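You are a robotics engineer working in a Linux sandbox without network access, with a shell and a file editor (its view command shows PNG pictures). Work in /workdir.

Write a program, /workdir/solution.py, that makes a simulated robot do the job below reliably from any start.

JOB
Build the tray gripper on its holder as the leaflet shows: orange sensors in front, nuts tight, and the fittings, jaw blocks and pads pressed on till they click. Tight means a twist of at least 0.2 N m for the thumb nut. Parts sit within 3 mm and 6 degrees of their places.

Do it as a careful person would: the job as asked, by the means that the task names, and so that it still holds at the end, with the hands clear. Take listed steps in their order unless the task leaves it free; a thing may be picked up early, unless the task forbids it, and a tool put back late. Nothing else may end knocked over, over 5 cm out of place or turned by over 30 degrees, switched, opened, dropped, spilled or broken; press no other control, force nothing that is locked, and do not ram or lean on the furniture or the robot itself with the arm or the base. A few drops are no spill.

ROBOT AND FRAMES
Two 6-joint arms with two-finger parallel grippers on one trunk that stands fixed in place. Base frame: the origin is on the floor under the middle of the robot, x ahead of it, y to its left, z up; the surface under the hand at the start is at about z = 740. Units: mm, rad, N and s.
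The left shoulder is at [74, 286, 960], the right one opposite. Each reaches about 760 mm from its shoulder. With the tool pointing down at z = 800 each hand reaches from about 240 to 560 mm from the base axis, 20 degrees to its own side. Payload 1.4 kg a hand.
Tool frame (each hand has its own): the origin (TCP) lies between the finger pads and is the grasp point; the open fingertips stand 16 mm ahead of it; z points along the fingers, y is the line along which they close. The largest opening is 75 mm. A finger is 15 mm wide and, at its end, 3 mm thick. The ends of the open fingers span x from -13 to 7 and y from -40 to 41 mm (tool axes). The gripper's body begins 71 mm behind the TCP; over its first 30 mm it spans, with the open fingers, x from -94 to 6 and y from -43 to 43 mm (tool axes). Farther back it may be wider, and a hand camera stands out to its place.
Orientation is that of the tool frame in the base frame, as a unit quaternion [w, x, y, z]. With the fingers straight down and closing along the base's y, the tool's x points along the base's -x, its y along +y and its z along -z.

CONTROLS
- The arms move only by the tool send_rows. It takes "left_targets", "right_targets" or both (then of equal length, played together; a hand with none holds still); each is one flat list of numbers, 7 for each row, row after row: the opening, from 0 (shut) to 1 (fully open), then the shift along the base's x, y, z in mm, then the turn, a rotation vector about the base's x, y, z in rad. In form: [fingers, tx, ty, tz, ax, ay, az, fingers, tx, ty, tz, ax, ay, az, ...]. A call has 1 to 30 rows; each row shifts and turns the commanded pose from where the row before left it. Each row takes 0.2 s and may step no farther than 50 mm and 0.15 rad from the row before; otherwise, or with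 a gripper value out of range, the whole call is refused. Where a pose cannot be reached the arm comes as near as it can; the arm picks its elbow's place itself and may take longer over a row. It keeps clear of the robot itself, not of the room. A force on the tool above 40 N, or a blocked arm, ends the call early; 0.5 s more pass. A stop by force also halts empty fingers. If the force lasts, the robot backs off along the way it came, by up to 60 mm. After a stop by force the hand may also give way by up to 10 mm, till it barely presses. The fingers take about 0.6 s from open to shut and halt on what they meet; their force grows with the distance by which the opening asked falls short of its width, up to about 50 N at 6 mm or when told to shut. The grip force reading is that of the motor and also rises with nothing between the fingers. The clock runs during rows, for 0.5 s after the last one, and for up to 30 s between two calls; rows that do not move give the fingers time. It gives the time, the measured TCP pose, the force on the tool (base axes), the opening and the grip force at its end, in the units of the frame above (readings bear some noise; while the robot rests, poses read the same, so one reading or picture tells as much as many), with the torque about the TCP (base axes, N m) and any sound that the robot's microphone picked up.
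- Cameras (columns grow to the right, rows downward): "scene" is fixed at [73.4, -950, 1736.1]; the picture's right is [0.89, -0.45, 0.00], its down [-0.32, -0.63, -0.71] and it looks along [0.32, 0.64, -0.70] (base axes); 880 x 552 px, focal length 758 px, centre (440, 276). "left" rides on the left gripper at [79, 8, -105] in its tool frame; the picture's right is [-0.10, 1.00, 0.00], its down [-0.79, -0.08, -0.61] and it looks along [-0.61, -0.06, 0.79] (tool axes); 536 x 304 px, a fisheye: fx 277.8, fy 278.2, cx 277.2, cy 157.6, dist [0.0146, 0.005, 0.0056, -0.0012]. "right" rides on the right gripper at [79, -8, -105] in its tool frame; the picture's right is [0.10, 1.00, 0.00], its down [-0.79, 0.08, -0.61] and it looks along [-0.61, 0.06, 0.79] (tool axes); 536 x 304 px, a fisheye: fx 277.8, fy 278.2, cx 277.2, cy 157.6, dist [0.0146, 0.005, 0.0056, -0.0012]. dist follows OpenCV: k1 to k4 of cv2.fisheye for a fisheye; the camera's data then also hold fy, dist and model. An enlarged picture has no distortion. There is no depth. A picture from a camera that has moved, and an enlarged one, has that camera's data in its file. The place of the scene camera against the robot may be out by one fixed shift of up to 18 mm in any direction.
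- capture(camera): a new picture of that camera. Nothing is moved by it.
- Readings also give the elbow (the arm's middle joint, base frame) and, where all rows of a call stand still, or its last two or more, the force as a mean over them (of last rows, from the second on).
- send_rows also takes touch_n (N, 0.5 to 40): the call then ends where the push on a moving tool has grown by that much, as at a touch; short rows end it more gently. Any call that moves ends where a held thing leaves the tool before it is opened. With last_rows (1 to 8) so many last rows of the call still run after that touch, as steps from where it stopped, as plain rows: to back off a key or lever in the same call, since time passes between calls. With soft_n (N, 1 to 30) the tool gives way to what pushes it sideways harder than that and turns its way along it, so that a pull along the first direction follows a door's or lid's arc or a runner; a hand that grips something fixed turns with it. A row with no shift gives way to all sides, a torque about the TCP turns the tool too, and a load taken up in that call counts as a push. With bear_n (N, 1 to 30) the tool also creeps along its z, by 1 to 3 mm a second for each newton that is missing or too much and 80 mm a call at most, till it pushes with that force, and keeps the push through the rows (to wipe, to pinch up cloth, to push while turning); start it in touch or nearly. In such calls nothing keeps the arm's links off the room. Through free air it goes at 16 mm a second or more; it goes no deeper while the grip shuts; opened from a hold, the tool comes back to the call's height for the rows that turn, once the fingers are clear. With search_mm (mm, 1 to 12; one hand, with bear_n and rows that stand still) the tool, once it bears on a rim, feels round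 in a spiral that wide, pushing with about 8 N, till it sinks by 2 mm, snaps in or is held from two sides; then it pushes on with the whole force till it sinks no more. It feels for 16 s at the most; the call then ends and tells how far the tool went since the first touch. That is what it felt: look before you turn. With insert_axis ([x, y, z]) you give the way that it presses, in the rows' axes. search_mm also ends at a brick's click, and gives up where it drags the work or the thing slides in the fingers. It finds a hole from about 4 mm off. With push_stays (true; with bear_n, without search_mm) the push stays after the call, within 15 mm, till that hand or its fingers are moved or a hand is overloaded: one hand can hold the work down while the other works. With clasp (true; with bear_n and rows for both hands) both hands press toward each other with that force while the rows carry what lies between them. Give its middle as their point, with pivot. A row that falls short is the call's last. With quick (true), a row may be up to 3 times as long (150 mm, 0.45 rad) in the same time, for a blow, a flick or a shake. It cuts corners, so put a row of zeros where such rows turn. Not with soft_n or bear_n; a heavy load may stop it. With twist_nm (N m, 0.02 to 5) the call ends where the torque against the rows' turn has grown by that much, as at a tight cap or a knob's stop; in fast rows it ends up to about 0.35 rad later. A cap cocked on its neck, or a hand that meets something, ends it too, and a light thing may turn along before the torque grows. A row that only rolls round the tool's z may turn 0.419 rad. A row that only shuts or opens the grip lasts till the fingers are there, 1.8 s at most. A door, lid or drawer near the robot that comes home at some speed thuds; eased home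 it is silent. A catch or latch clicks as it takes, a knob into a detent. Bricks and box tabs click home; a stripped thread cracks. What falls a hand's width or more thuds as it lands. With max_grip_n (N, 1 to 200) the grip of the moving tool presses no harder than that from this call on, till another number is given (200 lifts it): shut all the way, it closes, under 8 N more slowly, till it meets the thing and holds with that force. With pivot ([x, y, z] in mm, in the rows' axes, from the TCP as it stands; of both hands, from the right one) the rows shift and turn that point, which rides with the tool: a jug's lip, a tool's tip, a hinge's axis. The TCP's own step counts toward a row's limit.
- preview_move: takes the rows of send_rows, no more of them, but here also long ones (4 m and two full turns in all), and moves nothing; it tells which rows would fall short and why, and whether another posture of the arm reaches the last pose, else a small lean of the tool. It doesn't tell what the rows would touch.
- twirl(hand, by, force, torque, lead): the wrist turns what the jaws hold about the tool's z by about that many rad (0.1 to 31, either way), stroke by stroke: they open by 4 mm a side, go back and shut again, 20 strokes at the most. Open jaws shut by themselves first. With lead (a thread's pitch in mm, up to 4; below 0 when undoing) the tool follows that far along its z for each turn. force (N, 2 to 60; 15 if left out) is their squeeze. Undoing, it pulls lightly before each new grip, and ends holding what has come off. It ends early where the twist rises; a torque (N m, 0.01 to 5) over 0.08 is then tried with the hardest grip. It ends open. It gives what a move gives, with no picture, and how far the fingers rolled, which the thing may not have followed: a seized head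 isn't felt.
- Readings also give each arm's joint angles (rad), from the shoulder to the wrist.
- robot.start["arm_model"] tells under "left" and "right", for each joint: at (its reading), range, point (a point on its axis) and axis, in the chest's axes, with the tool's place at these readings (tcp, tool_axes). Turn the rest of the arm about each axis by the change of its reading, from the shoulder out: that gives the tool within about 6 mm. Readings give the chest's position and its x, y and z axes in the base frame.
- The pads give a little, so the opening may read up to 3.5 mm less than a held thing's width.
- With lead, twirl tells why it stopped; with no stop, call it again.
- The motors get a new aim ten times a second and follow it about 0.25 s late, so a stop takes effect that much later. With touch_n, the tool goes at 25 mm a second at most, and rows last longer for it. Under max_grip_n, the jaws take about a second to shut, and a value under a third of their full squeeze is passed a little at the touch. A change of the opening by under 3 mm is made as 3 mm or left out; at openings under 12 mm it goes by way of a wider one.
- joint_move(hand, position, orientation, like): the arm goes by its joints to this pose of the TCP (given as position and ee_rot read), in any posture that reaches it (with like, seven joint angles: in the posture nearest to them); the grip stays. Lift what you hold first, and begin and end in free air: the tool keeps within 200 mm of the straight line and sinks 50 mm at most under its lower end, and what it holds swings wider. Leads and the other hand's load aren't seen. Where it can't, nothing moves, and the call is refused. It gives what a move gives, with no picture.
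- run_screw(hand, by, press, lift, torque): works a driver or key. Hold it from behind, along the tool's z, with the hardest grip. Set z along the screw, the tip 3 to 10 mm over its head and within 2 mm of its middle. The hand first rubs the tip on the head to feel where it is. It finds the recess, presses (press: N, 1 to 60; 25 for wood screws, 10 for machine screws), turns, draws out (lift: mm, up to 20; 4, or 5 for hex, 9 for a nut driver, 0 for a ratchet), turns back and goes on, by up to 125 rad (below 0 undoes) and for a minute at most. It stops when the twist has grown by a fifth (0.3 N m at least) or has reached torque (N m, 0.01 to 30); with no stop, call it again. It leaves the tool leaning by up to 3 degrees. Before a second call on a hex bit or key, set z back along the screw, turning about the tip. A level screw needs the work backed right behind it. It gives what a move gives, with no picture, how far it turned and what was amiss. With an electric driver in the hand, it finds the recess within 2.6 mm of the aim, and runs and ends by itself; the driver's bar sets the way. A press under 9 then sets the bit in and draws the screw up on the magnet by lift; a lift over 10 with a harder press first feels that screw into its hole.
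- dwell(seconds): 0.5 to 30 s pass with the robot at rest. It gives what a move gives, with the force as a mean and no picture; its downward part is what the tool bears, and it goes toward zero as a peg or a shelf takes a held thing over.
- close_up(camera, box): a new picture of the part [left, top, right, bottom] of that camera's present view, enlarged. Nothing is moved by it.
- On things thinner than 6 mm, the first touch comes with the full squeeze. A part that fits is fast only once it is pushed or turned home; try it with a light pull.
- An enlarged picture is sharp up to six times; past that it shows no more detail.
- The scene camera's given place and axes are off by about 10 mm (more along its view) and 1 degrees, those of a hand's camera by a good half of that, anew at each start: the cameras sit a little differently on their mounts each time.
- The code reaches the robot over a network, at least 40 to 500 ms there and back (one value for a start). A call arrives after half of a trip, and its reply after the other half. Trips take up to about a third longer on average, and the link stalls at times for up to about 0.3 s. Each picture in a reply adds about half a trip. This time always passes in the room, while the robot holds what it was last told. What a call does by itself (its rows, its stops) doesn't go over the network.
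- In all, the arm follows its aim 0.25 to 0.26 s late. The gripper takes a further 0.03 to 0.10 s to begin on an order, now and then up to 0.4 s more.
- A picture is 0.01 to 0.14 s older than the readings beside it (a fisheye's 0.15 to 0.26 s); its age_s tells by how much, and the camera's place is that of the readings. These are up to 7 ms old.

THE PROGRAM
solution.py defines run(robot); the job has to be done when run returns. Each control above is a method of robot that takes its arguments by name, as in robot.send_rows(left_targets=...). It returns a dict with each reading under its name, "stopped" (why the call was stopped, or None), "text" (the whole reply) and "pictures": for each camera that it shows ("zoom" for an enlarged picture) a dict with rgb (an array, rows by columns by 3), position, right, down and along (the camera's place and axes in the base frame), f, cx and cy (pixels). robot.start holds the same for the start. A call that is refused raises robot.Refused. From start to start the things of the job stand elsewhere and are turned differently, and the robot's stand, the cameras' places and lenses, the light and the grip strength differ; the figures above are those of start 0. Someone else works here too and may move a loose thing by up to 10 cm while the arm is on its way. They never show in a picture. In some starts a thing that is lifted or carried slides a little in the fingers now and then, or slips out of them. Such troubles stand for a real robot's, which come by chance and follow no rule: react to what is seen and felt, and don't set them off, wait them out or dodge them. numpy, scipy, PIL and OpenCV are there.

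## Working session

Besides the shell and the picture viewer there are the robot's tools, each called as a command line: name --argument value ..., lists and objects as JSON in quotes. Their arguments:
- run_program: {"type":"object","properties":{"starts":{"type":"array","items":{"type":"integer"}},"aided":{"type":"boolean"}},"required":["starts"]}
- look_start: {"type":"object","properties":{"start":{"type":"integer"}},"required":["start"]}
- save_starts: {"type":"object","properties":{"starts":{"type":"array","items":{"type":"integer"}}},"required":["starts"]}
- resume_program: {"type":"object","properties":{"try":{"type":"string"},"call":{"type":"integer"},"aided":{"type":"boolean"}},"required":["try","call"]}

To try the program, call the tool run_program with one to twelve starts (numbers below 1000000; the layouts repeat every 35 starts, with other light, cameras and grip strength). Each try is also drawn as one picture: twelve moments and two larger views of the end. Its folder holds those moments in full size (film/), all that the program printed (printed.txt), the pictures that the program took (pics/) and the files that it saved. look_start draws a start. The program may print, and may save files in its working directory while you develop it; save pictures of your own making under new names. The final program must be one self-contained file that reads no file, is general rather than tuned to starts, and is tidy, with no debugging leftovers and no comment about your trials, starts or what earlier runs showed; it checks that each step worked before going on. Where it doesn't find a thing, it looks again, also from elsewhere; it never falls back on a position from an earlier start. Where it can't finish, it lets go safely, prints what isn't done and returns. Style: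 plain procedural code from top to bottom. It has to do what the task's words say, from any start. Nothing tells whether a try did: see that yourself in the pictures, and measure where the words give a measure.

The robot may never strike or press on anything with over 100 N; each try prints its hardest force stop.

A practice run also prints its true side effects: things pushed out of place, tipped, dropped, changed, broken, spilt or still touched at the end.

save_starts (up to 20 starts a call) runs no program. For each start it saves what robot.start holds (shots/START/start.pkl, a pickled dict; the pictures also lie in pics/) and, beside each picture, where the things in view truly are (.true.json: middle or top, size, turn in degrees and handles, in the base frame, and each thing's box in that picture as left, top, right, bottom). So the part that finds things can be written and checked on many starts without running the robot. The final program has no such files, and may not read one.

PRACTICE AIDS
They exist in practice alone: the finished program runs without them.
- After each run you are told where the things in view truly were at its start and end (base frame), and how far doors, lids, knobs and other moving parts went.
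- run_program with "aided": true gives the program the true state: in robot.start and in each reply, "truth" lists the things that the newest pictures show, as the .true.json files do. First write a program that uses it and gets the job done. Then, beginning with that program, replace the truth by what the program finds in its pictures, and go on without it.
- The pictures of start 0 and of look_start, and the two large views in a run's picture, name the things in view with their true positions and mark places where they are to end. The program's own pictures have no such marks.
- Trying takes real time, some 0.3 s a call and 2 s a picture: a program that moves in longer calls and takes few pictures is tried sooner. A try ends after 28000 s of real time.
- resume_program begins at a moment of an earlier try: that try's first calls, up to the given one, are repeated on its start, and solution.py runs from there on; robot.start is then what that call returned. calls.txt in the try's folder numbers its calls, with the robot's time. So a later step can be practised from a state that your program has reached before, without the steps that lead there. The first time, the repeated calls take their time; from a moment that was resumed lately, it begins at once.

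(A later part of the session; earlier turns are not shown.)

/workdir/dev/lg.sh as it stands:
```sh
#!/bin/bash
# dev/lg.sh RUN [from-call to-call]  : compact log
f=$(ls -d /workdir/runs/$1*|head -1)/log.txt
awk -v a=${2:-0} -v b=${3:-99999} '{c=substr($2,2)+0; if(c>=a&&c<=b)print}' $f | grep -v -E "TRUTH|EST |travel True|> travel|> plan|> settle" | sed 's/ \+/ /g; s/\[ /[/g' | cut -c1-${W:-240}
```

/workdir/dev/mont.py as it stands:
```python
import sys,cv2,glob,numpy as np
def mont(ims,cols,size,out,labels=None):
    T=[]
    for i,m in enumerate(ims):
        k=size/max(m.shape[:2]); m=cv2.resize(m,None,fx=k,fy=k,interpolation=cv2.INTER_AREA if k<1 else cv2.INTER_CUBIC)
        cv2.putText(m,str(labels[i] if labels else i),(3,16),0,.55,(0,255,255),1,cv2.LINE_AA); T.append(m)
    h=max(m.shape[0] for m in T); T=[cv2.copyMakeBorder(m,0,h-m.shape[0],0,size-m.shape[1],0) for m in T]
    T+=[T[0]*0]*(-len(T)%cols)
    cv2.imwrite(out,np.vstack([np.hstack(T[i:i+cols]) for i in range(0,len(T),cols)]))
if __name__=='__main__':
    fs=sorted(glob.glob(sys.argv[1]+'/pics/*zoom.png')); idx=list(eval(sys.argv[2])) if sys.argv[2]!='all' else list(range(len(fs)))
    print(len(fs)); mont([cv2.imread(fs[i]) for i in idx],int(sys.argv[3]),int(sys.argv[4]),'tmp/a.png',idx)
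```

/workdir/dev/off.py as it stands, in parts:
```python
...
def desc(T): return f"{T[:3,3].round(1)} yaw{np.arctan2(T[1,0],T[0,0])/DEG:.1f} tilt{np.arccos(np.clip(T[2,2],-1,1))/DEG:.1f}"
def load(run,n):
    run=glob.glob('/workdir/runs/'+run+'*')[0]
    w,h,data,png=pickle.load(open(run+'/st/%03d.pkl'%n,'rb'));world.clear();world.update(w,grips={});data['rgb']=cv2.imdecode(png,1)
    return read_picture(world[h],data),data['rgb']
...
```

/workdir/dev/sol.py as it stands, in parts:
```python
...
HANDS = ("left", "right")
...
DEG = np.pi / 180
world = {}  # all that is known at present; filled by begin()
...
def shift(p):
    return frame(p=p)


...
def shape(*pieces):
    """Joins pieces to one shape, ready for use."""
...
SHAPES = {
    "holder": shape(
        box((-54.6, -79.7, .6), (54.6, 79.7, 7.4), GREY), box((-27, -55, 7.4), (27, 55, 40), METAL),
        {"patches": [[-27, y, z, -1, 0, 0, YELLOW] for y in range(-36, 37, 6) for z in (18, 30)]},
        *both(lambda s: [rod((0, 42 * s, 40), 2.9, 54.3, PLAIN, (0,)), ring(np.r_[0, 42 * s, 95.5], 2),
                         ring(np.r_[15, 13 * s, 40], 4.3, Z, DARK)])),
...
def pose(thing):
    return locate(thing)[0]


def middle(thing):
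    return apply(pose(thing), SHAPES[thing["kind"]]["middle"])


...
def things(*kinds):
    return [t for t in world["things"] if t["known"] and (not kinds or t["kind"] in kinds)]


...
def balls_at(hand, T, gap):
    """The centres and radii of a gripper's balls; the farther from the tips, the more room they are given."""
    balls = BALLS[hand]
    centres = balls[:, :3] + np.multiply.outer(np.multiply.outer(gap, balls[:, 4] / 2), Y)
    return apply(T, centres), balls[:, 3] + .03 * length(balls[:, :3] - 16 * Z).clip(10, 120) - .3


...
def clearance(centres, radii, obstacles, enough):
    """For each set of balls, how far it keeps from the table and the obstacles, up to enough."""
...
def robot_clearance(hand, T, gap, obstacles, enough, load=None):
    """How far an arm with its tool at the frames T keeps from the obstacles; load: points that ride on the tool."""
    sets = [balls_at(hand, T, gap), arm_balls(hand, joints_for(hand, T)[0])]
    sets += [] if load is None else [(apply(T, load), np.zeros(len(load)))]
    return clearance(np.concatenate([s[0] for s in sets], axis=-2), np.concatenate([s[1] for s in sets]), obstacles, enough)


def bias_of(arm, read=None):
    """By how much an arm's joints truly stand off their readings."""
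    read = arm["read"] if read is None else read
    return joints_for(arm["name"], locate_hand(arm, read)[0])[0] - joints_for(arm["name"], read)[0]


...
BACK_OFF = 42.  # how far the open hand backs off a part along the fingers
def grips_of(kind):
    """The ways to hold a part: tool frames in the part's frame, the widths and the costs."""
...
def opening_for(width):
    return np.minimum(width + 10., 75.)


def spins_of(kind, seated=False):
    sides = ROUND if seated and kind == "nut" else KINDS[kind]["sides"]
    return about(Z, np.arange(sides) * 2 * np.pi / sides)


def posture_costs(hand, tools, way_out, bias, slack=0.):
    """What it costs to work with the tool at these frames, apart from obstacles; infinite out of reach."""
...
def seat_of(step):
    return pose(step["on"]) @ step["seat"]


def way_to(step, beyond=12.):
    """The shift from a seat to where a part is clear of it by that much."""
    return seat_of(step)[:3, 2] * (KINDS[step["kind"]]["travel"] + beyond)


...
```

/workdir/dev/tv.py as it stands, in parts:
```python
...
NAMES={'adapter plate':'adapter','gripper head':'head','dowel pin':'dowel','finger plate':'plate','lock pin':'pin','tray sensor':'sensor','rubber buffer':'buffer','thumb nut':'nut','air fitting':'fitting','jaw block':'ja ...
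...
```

```bash
cd /workdir && W=150 dev/lg.sh 017_start1 | grep -E "fit_part|< plan|< take|< set_down|< push_in|< seated|< bring|< install|put_away|press_on|search_mm|heard|False|None" | cut -c1-170; W=200 dev/lg.sh 017_start2 | tail -8
```

```text
 0.4 c0 < settle None [477. 98. 740.] yaw0.2 tilt0.0 mid [477. 98. 787.4] n256 e0.84 c0.86 sc1.56
 1.2 c0 < settle None [377.3 -180.5 740. ] yaw0.0 tilt0.0 mid [377.3 -180.5 749. ] n457 e0.84 c0.71 sc1.62
 6.8 c3 < settle None [484.5 -250.7 740. ] yaw-0.0 tilt0.0 mid [484.5 -250.7 757. ] n91 e0.93 c0.96 sc1.62
 7.0 c3 < settle None [540.5 -117.4 740. ] yaw-179.2 tilt0.0 mid [540.5 -117.4 752. ] n264 e0.69 c0.96 sc1.66
 9.2 c4 < settle None [407.9 82.6 740. ] yaw-139.9 tilt0.0 mid [407.9 82.6 747.5] n97 e0.94 c1.00 sc0.34
 9.3 c4 < settle None [388.7 -2.6 740. ] yaw-57.9 tilt0.0 mid [388.7 -2.6 755.3] n62 e0.87 c1.00 sc0.31
 17.0 c9 < settle None [519.8 -338.4 740. ] yaw-71.9 tilt0.0 mid [519.8 -338.3 756.5] n73 e0.95 c0.97 sc0.26
 17.2 c9 < settle None [564.6 -355.7 740. ] yaw105.2 tilt0.0 mid [564.6 -355.7 755.3] n62 e0.90 c1.00 sc0.28
 22.1 c12 < settle None [683.6 22. 740. ] yaw3.2 tilt0.0 mid [813.4 29.4 871. ] n79 e1.00 c0.98 sc1.93
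 24.1 c13 < settle None [412.1 -132.5 830.1] yaw0.3 tilt90.0 mid [412.2 -152.5 830. ] n42 e0.60 c1.00 sc0.13
 24.5 c13 < settle None [575.8 -185.4 740. ] yaw-166.1 tilt0.2 mid [575.8 -185.4 749.4] n90 e0.80 c1.00 sc0.27
 26.9 c14 < settle None [567.4 -15.1 740. ] yaw37.8 tilt0.1 mid [567.4 -15.1 756.5] n75 e0.93 c1.00 sc0.30
 31.5 c17 < settle None [625.3 -284.2 740. ] yaw74.4 tilt0.0 mid [625.3 -284.2 749.4] n70 e0.91 c1.00 sc0.31
 42.6 c23 < settle None [306.4 184.5 740. ] yaw170.1 tilt0.0 mid [306.4 184.5 747.5] n90 e0.89 c1.00 sc0.26
 67.7 c38 < settle None [572.9 197.3 752. ] yaw-67.2 tilt90.0 mid [558.1 191.1 752. ] n176 e0.61 c1.00 sc0.68
 68.0 c38 < settle None [610.6 296.2 740. ] yaw0.2 tilt0.0 mid [610.6 296.2 756. ] n140 e0.84 c0.96 sc0.65
 70.3 c39 < settle None [479.8 509.8 740.1] yaw43.4 tilt0.0 mid [479.8 509.8 745.1] n133 e0.95 c0.83 sc0.31
 70.5 c39 < survey None 
 70.5 c39 > fit_part adapter
 70.6 c39 < plan leg [480. 510. 745.] cost2.3 left w52 finalTrue [478.9 104.5 780. ] yaw0.8 tilt0.0
 84.2 c48 < take True 
 92.2 c51 < bring [0. 0. 0.] yaw0.0 tilt0.0 
 100.7 c56 < push_in 38.56 [-0.5 -1.5 38.6] yaw-0.1 tilt0.2
 104.4 c57 < push_in -0.59 [-0.9 -1.3 -0.6] yaw0.0 tilt0.4
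 108.6 c60 < seated True [0.4 0.2 -0.3] yaw-0.0 tilt0.3
 108.6 c60 < install True 
 108.6 c60 < fit_part True 
 108.6 c60 > fit_part head
 109.1 c60 < plan leg [411. -150. 830.] cost12.8 right w52 finalFalse [308. -396. 740.] yaw-20.0 tilt0.0
 117.3 c63 < take False 
 144.8 c79 < settle None [430.6 330.7 740. ] yaw-17.5 tilt0.0 mid [430.6 330.8 760. ] n238 e0.87 c1.00 sc0.43
 145.0 c79 < survey None 
 145.0 c79 < plan leg [431. 331. 760.] cost2.8 left w52 finalTrue [479.9 103.3 790. ] yaw0.7 tilt0.0
 159.4 c88 < take True 
 168.6 c91 < bring [0. 0. 0.] yaw0.0 tilt0.0 
 178.5 c96 < push_in 28.18 [-0.1 0.8 28.2] yaw-0.1 tilt0.5
 180.2 c97 < push_in 24.66 [0.2 1.4 24.7] yaw-0.2 tilt0.7
 189.3 c98 send_ l n2 o0 [0. 0. 0.] {'bear_n': 9, 'search_mm': 4, 'insert_axis': [-0.0, 0.0, -1.0]} -> t167.1 [480.7, 98.3, 810.1] F [-0.2, 1.1, -1.8]
 191.2 c99 < push_in -0.95 [-1.3 -1.3 -0.9] yaw-0.1 tilt3.3
 195.1 c102 < seated True [0. 0.1 -0.2] yaw-0.1 tilt0.2
 195.1 c102 < install True 
 195.1 c102 < fit_part True 
 195.1 c102 > fit_part jaw
 196.8 c102 < plan leg [559. 189. 752.] cost19.1 left w32 finalFalse [347. 329.5 798. ] yaw-20.0 tilt90.0
 196.8 c102 < plan leg [610. 295. 755.] cost2.1 left w24 finalTrue [481.3 28.3 822. ] yaw0.6 tilt0.3
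 210.9 c111 < take True 
 222.5 c114 < bring [0. 0. 0.] yaw0.0 tilt0.0 
 236.6 c119 < push_in 1.71 [-0.2 -1.3 1.7] yaw-0.2 tilt0.3
 240.0 c120 TEXT heard: snap
 240.0 c120 < push_in 0.16 [-0.3 -0.7 0.2] yaw-0.2 tilt0.2
 240.0 c120 < press_home None 
 245.0 c123 < seated True [0.1 -0. -0. ] yaw-0.4 tilt0.5
 245.0 c123 < install True 
 245.0 c123 < fit_part True 
 245.0 c123 > fit_part jaw
 246.5 c123 < plan leg [559. 189. 752.] cost19.2 left w32 finalFalse [328. 324. 798.] yaw0.0 tilt90.0
 264.5 c132 < take True 
 275.7 c134 < check_load False 
 283.4 c138 < set_down True 
 283.5 c138 < plan leg [342. 326. 798.] cost7.0 left w24 finalTrue [480.1 178.2 822. ] yaw0.6 tilt0.2
 301.3 c148 < take True 
 314.2 c152 < bring [0. 0. 0.] yaw0.0 tilt0.0 
 324.9 c157 < push_in 6.17 [0.3 1.9 6.2] yaw0.3 tilt0.7
 329.4 c158 < push_in 0.63 [1.9 1.9 0.6] yaw0.5 tilt1.2
 332.2 c159 < push_in 0.7 [2.4 2. 0.7] yaw0.4 tilt1.4
 335.0 c160 TEXT heard: snap
 335.0 c160 < push_in -0.5 [2.3 2.3 -0.5] yaw0.7 tilt1.4
 335.0 c160 < press_home None 
 340.0 c163 < seated True [0.1 -0. -0.2] yaw0.1 tilt0.5
 340.0 c163 < install True 
 340.0 c163 < fit_part True 
 340.0 c163 > fit_part sensor
 340.2 c163 < plan leg [355. -203. 768.] cost2.2 right w12.4 finalTrue [434.7 28.3 841.6] yaw45.2 tilt0.2
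 340.3 c163 < plan leg [403. -203. 768.] cost2.1 right w12.4 finalTrue [434.7 28.3 841.6] yaw45.2 tilt0.2
 356.4 c173 < take True 
 364.2 c176 < bring [0. 0. 0.] yaw75.0 tilt0.0 
 373.2 c181 < push_in 11.06 [1. -0.3 11.1] yaw75.0 tilt0.3
 402.9 c182 send_ r n2 o0 [0. 0. 0.] {'bear_n': 9, 'search_mm': 4, 'insert_axis': [0.0, 0.0, -1.0]} -> t322.1 [427.6, 21.9, 877.6] F [-1.7, -0.5, 5.9]
 405.7 c183 < push_in 0.69 [-0.2 0.9 0.7] yaw74.8 tilt1.2
 410.7 c186 < seated True [-0. -0.5 1.4] yaw75.0 tilt1.7
 410.7 c186 < install True 
 410.7 c186 < fit_part True 
 410.7 c186 > fit_part sensor
 410.9 c186 < plan leg [355. -205. 768.] cost2.8 left w12.4 finalTrue [432.9 176.4 841.2] yaw0.9 tilt0.5
 429.9 c196 < take True 
 442.0 c200 < bring [0. 0. 0.] yaw-60.0 tilt0.0 
 454.4 c205 < push_in 1.18 [-0.6 -0.8 1.2] yaw-59.9 tilt0.4
 459.4 c208 < seated True [-0.1 0.6 1.4] yaw-60.0 tilt2.5
 459.4 c208 < install True 
 459.4 c208 < fit_part True 
 459.4 c208 > fit_part plate
 459.6 c208 < plan leg [542. -91. 799.] cost3.7 right w4 finalTrue [480.4 27.3 834.6] yaw179.8 tilt0.2
 459.7 c208 < plan leg [543. -135. 799.] cost3.6 right w4 finalTrue [480.4 27.3 834.6] yaw179.8 tilt0.2
 479.2 c218 < take True 
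 487.3 c221 < bring [0. 0. 0.] yaw180.0 tilt0.0 
 498.5 c227 < push_in 20.86 [-0.4 -1. 20.9] yaw-179.7 tilt0.3
 508.5 c228 send_ r n2 o0 [0. 0. 0.] {'bear_n': 9, 'search_mm': 4, 'insert_axis': [0.0, 0.0, -1.0]} -> t400.5 [481.1, 24.9, 931.6] F [-0.2, 0.8, 2.9] 
 511.1 c229 < push_in 0.32 [2.1 0.6 0.3] yaw179.7 tilt1.5
 515.5 c232 < seated True [-0. 0. 0.1] yaw-180.0 tilt1.0
 515.5 c232 < install True 
 515.5 c232 < fit_part True 
 515.5 c232 > fit_part plate
 515.6 c232 < plan leg [543. -92. 799.] cost6.1 left w4 finalTrue [480.6 177.6 834.5] yaw1.3 tilt0.2
 534.1 c241 < take True 
 545.9 c244 < bring [0. 0. 0.] yaw0.0 tilt0.0 
 555.4 c248 < push_in 15.84 [0.3 0.6 15.8] yaw0.1 tilt0.2
 561.7 c249 < push_in -0.83 [2.4 0.7 -0.8] yaw0.0 tilt0.4
 567.5 c252 < seated True [-0. -0. -0.3] yaw0.0 tilt0.7
 567.5 c252 < install True 
 567.5 c252 < fit_part True 
 567.5 c252 > fit_part pin
 567.6 c252 < plan leg [490. -275. 764.] cost6.3 right w14 finalTrue [480.7 40. 844.8] yaw-0.1 tilt90.2
 567.7 c252 < plan leg [489. -223. 764.] cost6.4 right w14 finalTrue [480.7 40. 844.8] yaw-0.1 tilt90.2
 588.5 c262 < take True 
 599.0 c265 < bring [0. 0. 0.] yaw-30.0 tilt0.0 
 608.9 c270 < push_in 22.72 [1.8 0. 22.7] yaw-29.8 tilt0.7
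 614.3 c271 < push_in -1.31 [1.3 -0.2 -1.3] yaw-30.0 tilt0.6
 620.5 c274 < seated True [0. 0. 0.1] yaw-30.0 tilt0.2
 620.5 c274 < install True 
 620.5 c274 < fit_part True 
 620.5 c274 > fit_part pin
 620.6 c274 < plan leg [488. -224. 764.] cost8.5 left w14 finalTrue [481.2 164.2 844.5] yaw-178.8 tilt90.0
 640.1 c284 < take True 
 640.5 c284 < travel False 
 643.7 c285 < travel False 
 646.6 c286 < travel False 
 649.3 c287 < bring None 
 649.3 c287 < install False 
 649.3 c287 > put_away left
 659.8 c294 < set_down True 
 659.8 c294 < put_away True 
 659.9 c294 < plan leg [289. -216. 746.] cost8.9 left w14 finalTrue [481.3 164.2 844.5] yaw-178.8 tilt90.0
 672.1 c304 < take True 
 681.3 c307 < check_load False 
 681.3 c307 < bring [0. 0. 0.] yaw-135.0 tilt0.0 
 690.4 c312 < push_in 23.77 [4.5 3.2 23.8] yaw-134.9 tilt2.4
 724.4 c313 send_ l n2 o0 [0. 0. 0.] {'bear_n': 9, 'search_mm': 4, 'insert_axis': [0.02, -1.0, -0.0]} -> t558.5 [478.0, 218.4, 851.9] F [-2.1, 8.5, 0.
 727.8 c314 < push_in 21.02 [10.2 11.7 21. ] yaw-133.7 tilt10.0
 732.8 c315 < push_in 21.18 [15.9 18.3 21.2] yaw-133.4 tilt15.2
 767.9 c316 send_ l n2 o0 [0. 0. 0.] {'bear_n': 9, 'search_mm': 4, 'insert_axis': [0.02, -1.0, -0.0]} -> t576.4 [474.6, 213.3, 853.8] F [-0.2, 7.9, -2
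 771.4 c317 < push_in 21.69 [8.4 17.4 21.7] yaw-129.2 tilt22.6
 771.4 c317 < enter False 
 783.2 c321 < check_load False 
 783.2 c321 < bring [0. 0. 0.] yaw-135.0 tilt0.0 
 792.4 c326 < push_in 22.45 [-0.2 1.6 22.4] yaw-134.6 tilt0.5
 795.1 c327 < push_in 22.25 [0. 1.6 22.2] yaw-134.6 tilt0.5
 813.4 c328 send_ l n2 o0 [0. 0. 0.] {'bear_n': 9, 'search_mm': 4, 'insert_axis': [0.02, -1.0, -0.0]} -> t598.4 [472.8, 199.3, 855.7] F [-3.0, 3.0, 1.
 816.9 c329 < push_in -1.14 [1.4 3.5 -1.1] yaw-134.2 tilt4.3
 823.4 c332 < seated False [0.3 -0.2 2.8] yaw-135.0 tilt1.7
 823.4 c332 < install False 
 823.5 c332 < plan leg [481. 187. 844.] cost3.1 left w14 finalTrue [481.4 164. 844.5] yaw178.3 tilt90.0
 832.7 c335 < take False 
 832.8 c335 < plan leg [481. 188. 844.] cost3.6 left w14 finalTrue [481.2 164.2 844.5] yaw1.1 tilt90.0
 853.4 c344 < take True 
 859.8 c347 < check_load False 
 859.8 c347 < bring [0. 0. 0.] yaw75.0 tilt0.0 
 869.9 c352 < push_in 24.47 [-0.2 0.2 24.5] yaw74.9 tilt0.1
 919.8 c353 send_ l n2 o0 [0. 0. 0.] {'bear_n': 9, 'search_mm': 4, 'insert_axis': [0.02, -1.0, 0.0]} -> t657.0 [474.0, 203.5, 845.3] F [0.3, 8.9, 3.3]
 923.9 c354 < push_in -1.42 [-2.4 -0.9 -1.4] yaw74.4 tilt3.7
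 930.1 c357 < seated True [-0.1 0.1 0.3] yaw75.0 tilt1.6
 930.1 c357 < install True 
 930.1 c357 < fit_part True 
 930.1 c357 > fit_part pad
 930.3 c357 < plan leg [577. -184. 749.] cost3.6 right w16.0 finalTrue [480.1 25.2 934.7] yaw-0.5 tilt1.2
 930.4 c357 < plan None [626. -282. 749.] 
 949.5 c367 < take True 
 957.0 c370 < bring [0. 0. 0.] yaw0.0 tilt0.0 
 969.3 c376 < push_in 1.79 [1.8 0.4 1.8] yaw0.2 tilt0.5
 973.9 c377 < push_in 0.58 [2.8 -0.1 0.6] yaw-0.0 tilt1.3
 978.4 c378 < push_in 0.03 [1.9 -0.4 0. ] yaw0.1 tilt1.5
 984.3 c379 TEXT heard: snap
 984.3 c379 < push_in -1.9 [6.5 0.1 -1.9] yaw0.1 tilt3.4
 984.3 c379 < press_home None 
 990.0 c382 < seated True [0.1 0. -0. ] yaw0.6 tilt1.5
 990.0 c382 < install True 
 990.0 c382 < fit_part True 
 990.0 c382 > fit_part pad
 990.1 c382 < plan None [626. -282. 749.] 
 990.1 c382 < fit_part False 
 57.6 c29 PIC 20 l zoom f1218
 57.9 c29 < settle None [493.9 243.6 740. ] yaw24.6 tilt0.1 mid [493.9 243.6 756. ] n176 e0.81 c1.00 sc0.33
 58.0 c29 < survey None 
 58.0 c29 SNAP call 27
 58.0 c29 > fit_part adapter
 58.2 c29 < plan None [599. 34. 745.] 
 58.2 c29 < fit_part False 
 58.2 c29 missing []
```

View /workdir/runs/017_start1/film.png

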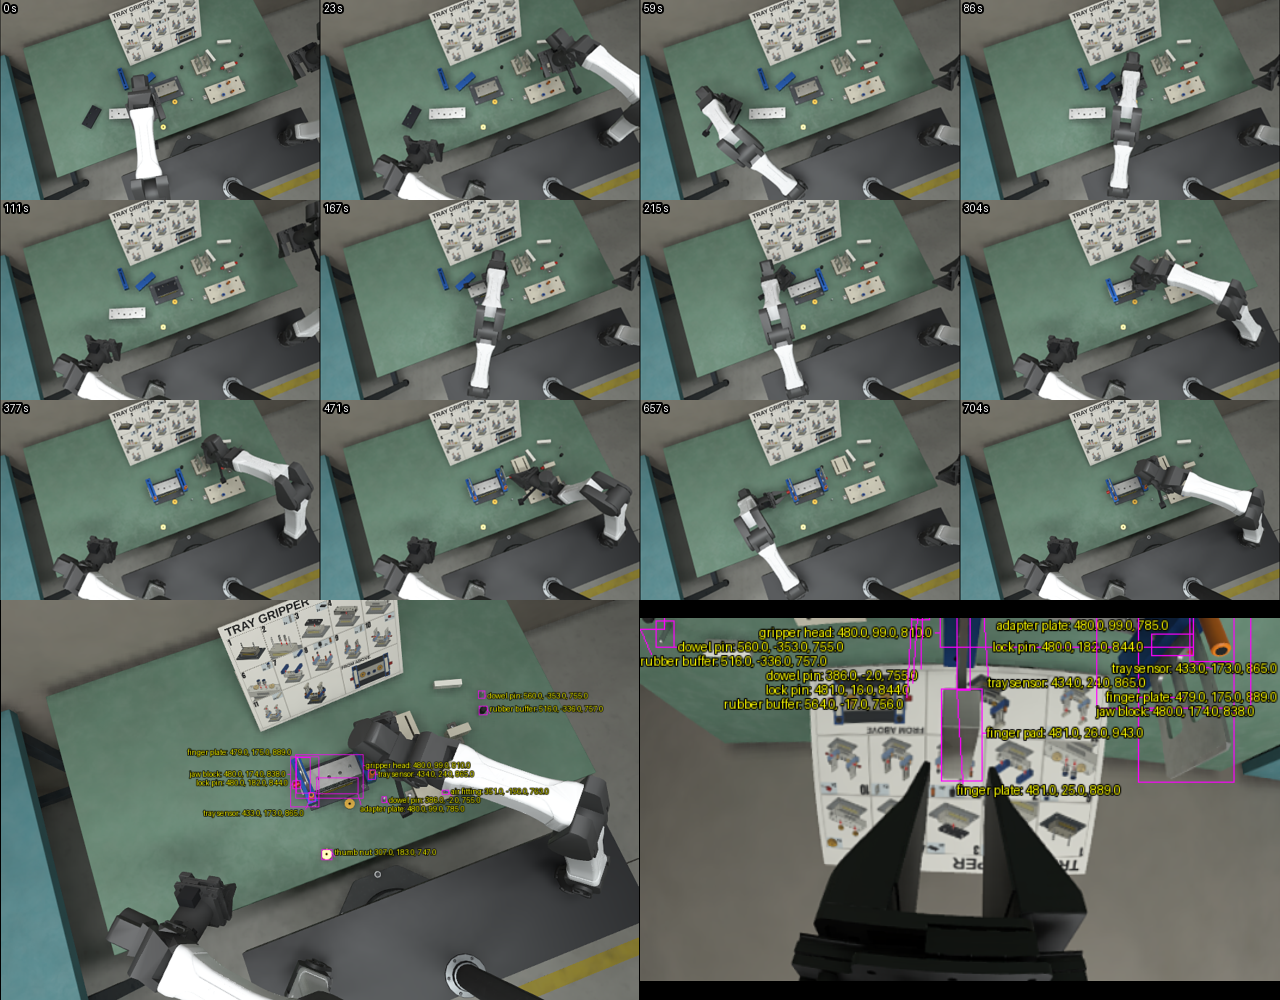

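```bash
cd /workdir && cat dev/tp.py; ls -t snaps | head -20; grep -E "SNAP" runs/017_start2/log.txt; grep -E "TRUTH|EST" runs/017_start2/log.txt | cut -c1-170 | head -30
```

```text
# offline test of the planner on the saved layouts
import sys,time,pickle,json,types
from sol import *
from tv import NAMES
def layout(s):
    st=pickle.load(open(f'/workdir/shots/{s}/start.pkl','rb'));begin(types.SimpleNamespace(start=st));T={}
    for c in('scene','left','right'):
        for t in json.load(open(f'/workdir/shots/{s}/pics/000_{c}.true.json'))['things']: T[(NAMES[t['name']],tuple(t['centre']))]=t
    S=np.min([k[1] for k in T if k[0]=='sensor'],0)[:2];rnd=np.random.default_rng(s)
    def add(kind,on,F): put(next(t for t in world['things'] if t['kind']==kind and not t['known']),on,F,np.eye(6)*1e-6)
    for k,d in dict(holder=(130,304),rack=(24,24),stand=(189,89),block=(134,-46),leaflet=(370,190)).items():
        add(k,None,shift((*(S+d),740)))
        for kk,F in KIT.get(k,()): add(kk,things(k)[0],F)
    for (k,c),t in T.items():
        if k in('sensor','fitting','plate','pin'): continue
        R=np.eye(4) if t['tilt']<45 else about(X,np.pi/2) if k=='jaw' else about(Y,np.pi/2)
        add(k,None,resting(k,about(Z,(t['yaw']+90)*DEG)@R,*c[:2]))
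    for t in world['things']:
        while not t['known']:
            k=t['kind'];o=things(k)[0];p=middle(o)+np.r_[rnd.uniform(-130,130,2),0]
            if p[0]>240 and p[0]<680 and min(distance_to(b,apply(inverse(F),p)[None])[0] for b,F in bodies())>SHAPES[k]['radius']+10:
                add(k,None,resting(k,about(Z,rnd.uniform(0,6.3))@(about(X,np.pi/2) if k=='jaw' and rnd.random()<.5 else np.eye(4)),*p[:2]))
    for h in HANDS: world['x'][world[h]['at']]=0; world[h]['read']=skeleton(h,PARKED[h])[0]
def desc(T): return f"t{np.degrees(np.arccos(np.clip(-T[2,2],-1,1)))*(1 if T[2,0]<=0.01 else -1):.0f}s{np.degrees(np.arcsin(np.clip(abs(T[2,1]),0,1))):.0f}"
if __name__=='__main__':
  for s in eval(sys.argv[1]):
    layout(s);t0=time.time();H=things('holder')[0];out=[];legs=0
    for kind,seat in STEPS:
        goal=pose(H)@seat;cands=[t for t in things(kind) if not t['done']]
        at=station_costs(cands[0],goal,goal[:3,2]*(KINDS[kind]['travel']+12),True);txt=''
        for n in range(5):
            ps=[(plan(t,goal,at,0),t) for t in cands];ps=[p for p in ps if p[0]]
            if not ps: txt+=' NONE';t=cands[0];break
            p,t=min(ps,key=lambda p:p[0]['cost']);cands=[t];legs+=1;arm=p['arm']
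            A=pose(t)@p['spin']@p['grip'];B=p['target']@p['grip']
            txt+=f" {arm['name'][0]}[{p['cost']:.0f} w{p['width']:.0f} {desc(A)}>{desc(B)}]"
            if 'path' in sys.argv:
                if find_path(arm,A@shift(-BACK_OFF*Z),opening_for(p['width'])) is None: txt+='NOPATH1'
                arm['read']=shift(way_out_of(t))@A;put(t,arm,inverse(p['grip']),np.eye(6)*1e-6);arm['holds']=t
                if find_path(arm,shift(goal[:3,2]*(KINDS[kind]['travel']+12) if p['final'] else 30*Z)@B,p['width']) is None: txt+='NOPATH2'
                arm['holds']=None;arm['read']=B@shift(-BACK_OFF*Z)
            put(t,None,p['target'],np.eye(6)*1e-6)
            if p['final']: break
        put(t,H,seat,np.eye(6)*1e-6);t['done']=True;out.append(kind+txt)
    print(s,pose(H)[:2,3],f'{time.time()-t0:.0f}s legs {legs}:',' | '.join(out),flush=True)
k702.9_16943_14622.pkl
k661.4_15676_9020.pkl
k478.6_16955_12890.pkl
k441.6_15695_8984.pkl
k405.2_16993_14413.pkl
k364.2_15324_9023.pkl
k326.5_16986_13447.pkl
k275.4_14844_8926.pkl
k205.6_13811_8930.pkl
k171.7_14317_8934.pkl
k89.1_14284_8966.pkl
k52.4_17981_8974.pkl
k47.8_17964_8955.pkl
k667.7_13973_9060.pkl
k635.7_16874_12565.pkl
k603.0_13464_9057.pkl
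k574.4_11676_9056.pkl
k523.4_16933_12658.pkl
k493.6_16933_12401.pkl
k462.0_16933_13081.pkl
  58.0 c29  SNAP call 27
  58.2 c29  EST holder [483.5   8.4 740. ] yaw1.1 tilt0.0
  58.2 c29  EST rack [ 383.2 -274.1  740. ] yaw1.1 tilt0.0
  58.2 c29  EST block [ 495.  -342.1  740. ] yaw-178.6 tilt0.0
  58.2 c29  EST leaflet [ 709.3 -114.   740. ] yaw5.8 tilt0.0
  58.2 c29  EST stand [ 547.5 -206.1  740. ] yaw1.0 tilt0.0
  58.2 c29  TRUTH dowel [296.8  43.  740.2] yaw-163.2 tilt0.0 err [2.8 6.  0.5] true (294.0, 37.0, 755.0) 69.0 0
  58.2 c29  TRUTH dowel [353.4 -44.1 740. ] yaw119.2 tilt0.0 err [4.4 6.9 0.3] true (349.0, -51.0, 755.0) -63.0 0
  58.2 c29  TRUTH adapter [599.2  33.6 740. ] yaw-59.6 tilt0.0 err [ 3.2 10.6  0. ] true (596.0, 23.0, 745.0) -151.0 0
  58.2 c29  TRUTH head [438.4 391.8 740.1] yaw-171.3 tilt0.2 err [-3.6  6.8  0.1] true (442.0, 385.0, 760.0) 97.0 0
  58.2 c29  TRUTH nut [306.8  88.5 740.1] yaw-152.9 tilt0.0 err [1.8 6.5 0.6] true (305.0, 82.0, 747.0) -139.0 0
  58.2 c29  TRUTH nut [409.6  65.7 740. ] yaw-165.6 tilt0.0 err [104.6 -16.3   0.5] true (305.0, 82.0, 747.0) -139.0 0
  58.2 c29  TRUTH fitting [ 358.8 -250.6  746. ] yaw1.1 tilt0.0 err [ 7.8  5.4 -0.1] true (351.0, -256.0, 763.0) -90.0 0
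  58.2 c29  TRUTH fitting [ 406.7 -249.7  746. ] yaw1.1 tilt0.0 err [55.7  6.3 -0.1] true (351.0, -256.0, 763.0) -90.0 0
  58.2 c29  TRUTH jaw [575.1 315.6 752. ] yaw-174.0 tilt90.0 err [78.4 95.5 -4.1] true (495.0, 236.0, 756.0) -67.0 0
  58.2 c29  TRUTH jaw [493.9 243.6 740. ] yaw24.6 tilt0.1 err [-1.1  7.6 -0. ] true (495.0, 236.0, 756.0) -67.0 0
  58.2 c29  TRUTH buffer [ 552.3 -118.5  740. ] yaw153.9 tilt0.0 err [6.3 9.5 0.5] true (546.0, -128.0, 756.0) -173.0 0
  58.2 c29  TRUTH buffer [ 481.3 -154.5  740. ] yaw54.3 tilt0.0 err [ 6.3  8.5 -0.5] true (475.0, -163.0, 757.0) -26.0 0
  58.2 c29  TRUTH sensor [ 359.7 -298.6  745. ] yaw1.1 tilt0.0 err [8.7 5.4 0.1] true (351.0, -304.0, 768.0) -90.0 0
  58.2 c29  TRUTH sensor [ 407.7 -297.7  745. ] yaw1.1 tilt0.0 err [8.7 6.3 0.1] true (399.0, -304.0, 768.0) -90.0 0
  58.2 c29  TRUTH plate [ 547.9 -228.6  744. ] yaw1.1 tilt1.5 err [ 7.8  9.8 -0. ] true (540.0, -237.0, 799.0) -90.0 2
  58.2 c29  TRUTH plate [ 547.  -183.3  744. ] yaw0.7 tilt1.1 err [ 7.   8.6 -0. ] true (540.0, -193.0, 799.0) -90.0 2
  58.2 c29  TRUTH pin [ 494.8 -336.3  763.7] yaw-178.6 tilt90.0 err [ 9.3  8.2 -0.3] true (485.0, -324.0, 764.0) 90.0 92
  58.2 c29  TRUTH pin [ 495.1 -347.9  763.7] yaw-178.6 tilt90.0 err [10.6  7.7 -0.3] true (485.0, -376.0, 764.0) 90.0 92
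  58.2 c29  TRUTH pad [ 617.2 -302.6  739.9] yaw-14.0 tilt0.1 err [10.2 10.4  0.3] true (607.0, -313.0, 749.0) -105.0 0
  58.2 c29  TRUTH pad [ 631.2 -397.   739.9] yaw21.1 tilt0.2 err [ 24.2 -84.    0.3] true (607.0, -313.0, 749.0) -105.0 0
```

```bash
cd /workdir/dev && cat > /tmp/p1.py <<'E'
import sys;sys.path.insert(0,'/workdir/dev')
from off import *
def snapload(k):
    w=pickle.load(open(glob.glob('/workdir/snaps/k'+k+'*')[0],'rb'));world.clear();world.update(w,grips={})
def tdesc(T): return f"t{np.degrees(np.arccos(np.clip(-T[2,2],-1,1)))*(1 if T[2,0]<=0.01 else -1):.0f}s{np.degrees(np.arcsin(np.clip(abs(T[2,1]),0,1))):.0f}"
def why(t,T,way):
    g=grips_of(t['kind']);obs=[b for b in things() if b is not t]
    tools=(T@spins_of(t['kind'])@g['frames'][:,None]);gaps=np.broadcast_to(opening_for(g['widths'])[:,None],tools.shape[:2]).ravel();tools=tools.reshape(-1,4,4)
    for h in HANDS:
        c=posture_costs(h,tools,way,bias_of(world[h]));ok=np.flatnonzero(np.isfinite(c))
        table=clearance(*balls_at(h,tools[ok],gaps[ok]),[],8);print(h,'reach',len(ok),'table ok',(table>1).sum(),'bias',bias_of(world[h])/DEG)
        for i in ok[np.argsort(-table)[:6]]:
            r={b['kind']+str(middle(b)[:2].round()):round(float(robot_clearance(h,np.array([tools[i],tools[i]@shift(-BACK_OFF*Z)]),gaps[i],[(SHAPES[b['kind']],pose(b))],8).min()),1) for b in obs}
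            tb=float(robot_clearance(h,tools[i][None],gaps[i],[],8)[0])
            print('  ',tdesc(tools[i]),tools[i][:3,3].round(),'table %.1f'%tb,{k:v for k,v in r.items() if v<min(tb,8)-.1})
if __name__=='__main__':
    snapload('47.8');t=things('adapter')[0];why(t,pose(t),30*Z)
    snapload('702.9');t=[t for t in things('pad') if not t['done']][0];print(desc(pose(t)));why(t,pose(t),30*Z)
    s=[s for s in world['steps'] if s['part'] is None][0];why(t,seat_of(s),way_to(s))
E
python3 /tmp/p1.py
```

```text
left reach 74 table ok 3 bias [ 1.21 -0.3  -0.18  1.49 -0.84  1.65]
   t-27s0 [567.  15. 761.] table 3.4 {'holder[483.   8.]': -30.9}
   t45s0 [563.  13. 758.] table 2.6 {'holder[483.   8.]': -7.9}
   t45s0 [589.  28. 758.] table 2.6 {'holder[483.   8.]': -20.2}
   t-27s0 [568.  16. 757.] table -0.2 {'holder[483.   8.]': -30.8}
   t45s0 [566.  14. 755.] table -0.2 {'holder[483.   8.]': -10.8}
   t45s0 [592.  29. 755.] table -0.2 {'holder[483.   8.]': -22.7}
right reach 67 table ok 6 bias [ 1.37 -0.29 -0.63 -0.98 -1.18  2.65]
   t27s0 [567.  15. 761.] table 4.1 {'holder[483.   8.]': -0.8}
   t36s0 [565.  14. 759.] table 3.4 {'holder[483.   8.]': -4.6}
   t36s0 [591.  29. 759.] table 3.4 {'holder[483.   8.]': -15.9}
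   t45s0 [563.  13. 758.] table 2.6 {'holder[483.   8.]': -7.9}
   t45s0 [589.  28. 758.] table 2.6 {'holder[483.   8.]': -12.6}
   t45s0 [615.  43. 758.] table 2.6 {'holder[483.   8.]': -20.3}
[ 625.7 -282.3  739.8] yaw74.7 tilt0.1
left reach 0 table ok 0 bias [ 0.25  0.3  -0.83  1.89 -0.07 -0.19]
right reach 146 table ok 0 bias [ 0.61 -0.05  0.13 -0.1  -0.32 -4.52]
   t90s90 [ 622. -246.  749.] table -41.8 {'stand[ 543. -113.]': -55.6}
   t90s90 [ 622. -246.  749.] table -41.8 {'stand[ 543. -113.]': -55.6}
   t90s90 [ 624. -249.  749.] table -41.8 {'stand[ 543. -113.]': -55.6}
   t90s90 [ 624. -249.  749.] table -41.8 {'stand[ 543. -113.]': -55.6}
   t90s90 [ 627. -253.  749.] table -41.8 {'stand[ 543. -113.]': -55.6}
   t90s90 [ 627. -253.  749.] table -41.8 {'stand[ 543. -113.]': -55.6}
left reach 304 table ok 304 bias [ 0.25  0.3  -0.83  1.89 -0.07 -0.19]
   t90s0 [479. 177. 945.] table 8.0 {}
   t90s0 [473. 176. 945.] table 8.0 {}
   t90s0 [469. 176. 945.] table 8.0 {}
   t90s0 [465. 176. 945.] table 8.0 {}
   t81s0 [479. 177. 946.] table 8.0 {}
   t81s0 [473. 176. 947.] table 8.0 {}
right reach 742 table ok 742 bias [ 0.61 -0.05  0.13 -0.1  -0.32 -4.52]
   t99s0 [479. 177. 945.] table 8.0 {}
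   t99s0 [473. 176. 944.] table 8.0 {}
   t99s0 [469. 176. 943.] table 8.0 {}
   t99s0 [465. 176. 943.] table 8.0 {}
   t90s0 [479. 177. 945.] table 8.0 {}
   t90s0 [473. 176. 945.] table 8.0 {}
```

```bash
cd /workdir/dev && cat > /tmp/p2.py <<'E'
import sys;sys.path.insert(0,'/workdir/dev')
import json,numpy as np,cv2
from tv import NAMES
im=np.full((1100,1500,3),255,np.uint8)
def px(x,y): return int(700-y*1.2),int(1050-(x-0)*1.2)
cols=dict(adapter=(0,0,0),head=(128,128,128),jaw=(255,0,0),pad=(0,160,0),nut=(0,200,220),dowel=(200,0,200),buffer=(0,0,255))
size=dict(adapter=(52,110),head=(52,180),jaw=(116,24),pad=(74,16),nut=(10,10),dowel=(5,5),buffer=(8,8))
for s in range(20):
    T={}
    for c in('scene','left','right'):
        for t in json.load(open(f'/workdir/shots/{s}/pics/000_{c}.true.json'))['things']: T[(NAMES[t['name']],tuple(t['centre']))]=t
    S=np.min([k[1] for k in T if k[0]=='sensor'],0)[:2]+(130,304);print(s,S,end='; ')
    for (k,c),t in T.items():
        if k in cols:
            x,y=np.array(c[:2])-S+(480,50);a=np.radians(t['yaw']+90);w,h=np.array(size[k])/2
            P=[px(x+u*np.cos(a)-v*np.sin(a),y+u*np.sin(a)+v*np.cos(a)) for u,v in((w,h),(w,-h),(-w,-h),(-w,h))]
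            cv2.polylines(im,[np.array(P)],True,cols[k],1);cv2.putText(im,str(s),px(x,y),0,.4,cols[k])
cv2.rectangle(im,px(425,-30),px(535,130),(0,0,0),3)
for y in(300,-300):
    for r in(490,600,670): cv2.circle(im,px(60,y),int(r*1.2),(200,200,200),1)
cv2.imwrite('/workdir/tmp/a.png',im[100:850])
E
python3 /tmp/p2.py
```

```text
0 [431. -50.]; 1 [481. 100.]; 2 [481.   0.]; 3 [431.  50.]; 4 [431. -50.]; 5 [531. 100.]; 6 [481. 100.]; 7 [431.   0.]; 8 [431. -50.]; 9 [431.   0.]; 10 [431.   0.]; 11 [481.  50.]; 12 [431.   0.]; 13 [431.   0.]; 14 [531. -50.]; 15 [431.   0.]; 16 [481.  50.]; 17 [481.  50.]; 18 [431. 150.]; 19 [531. 150.]; 
```

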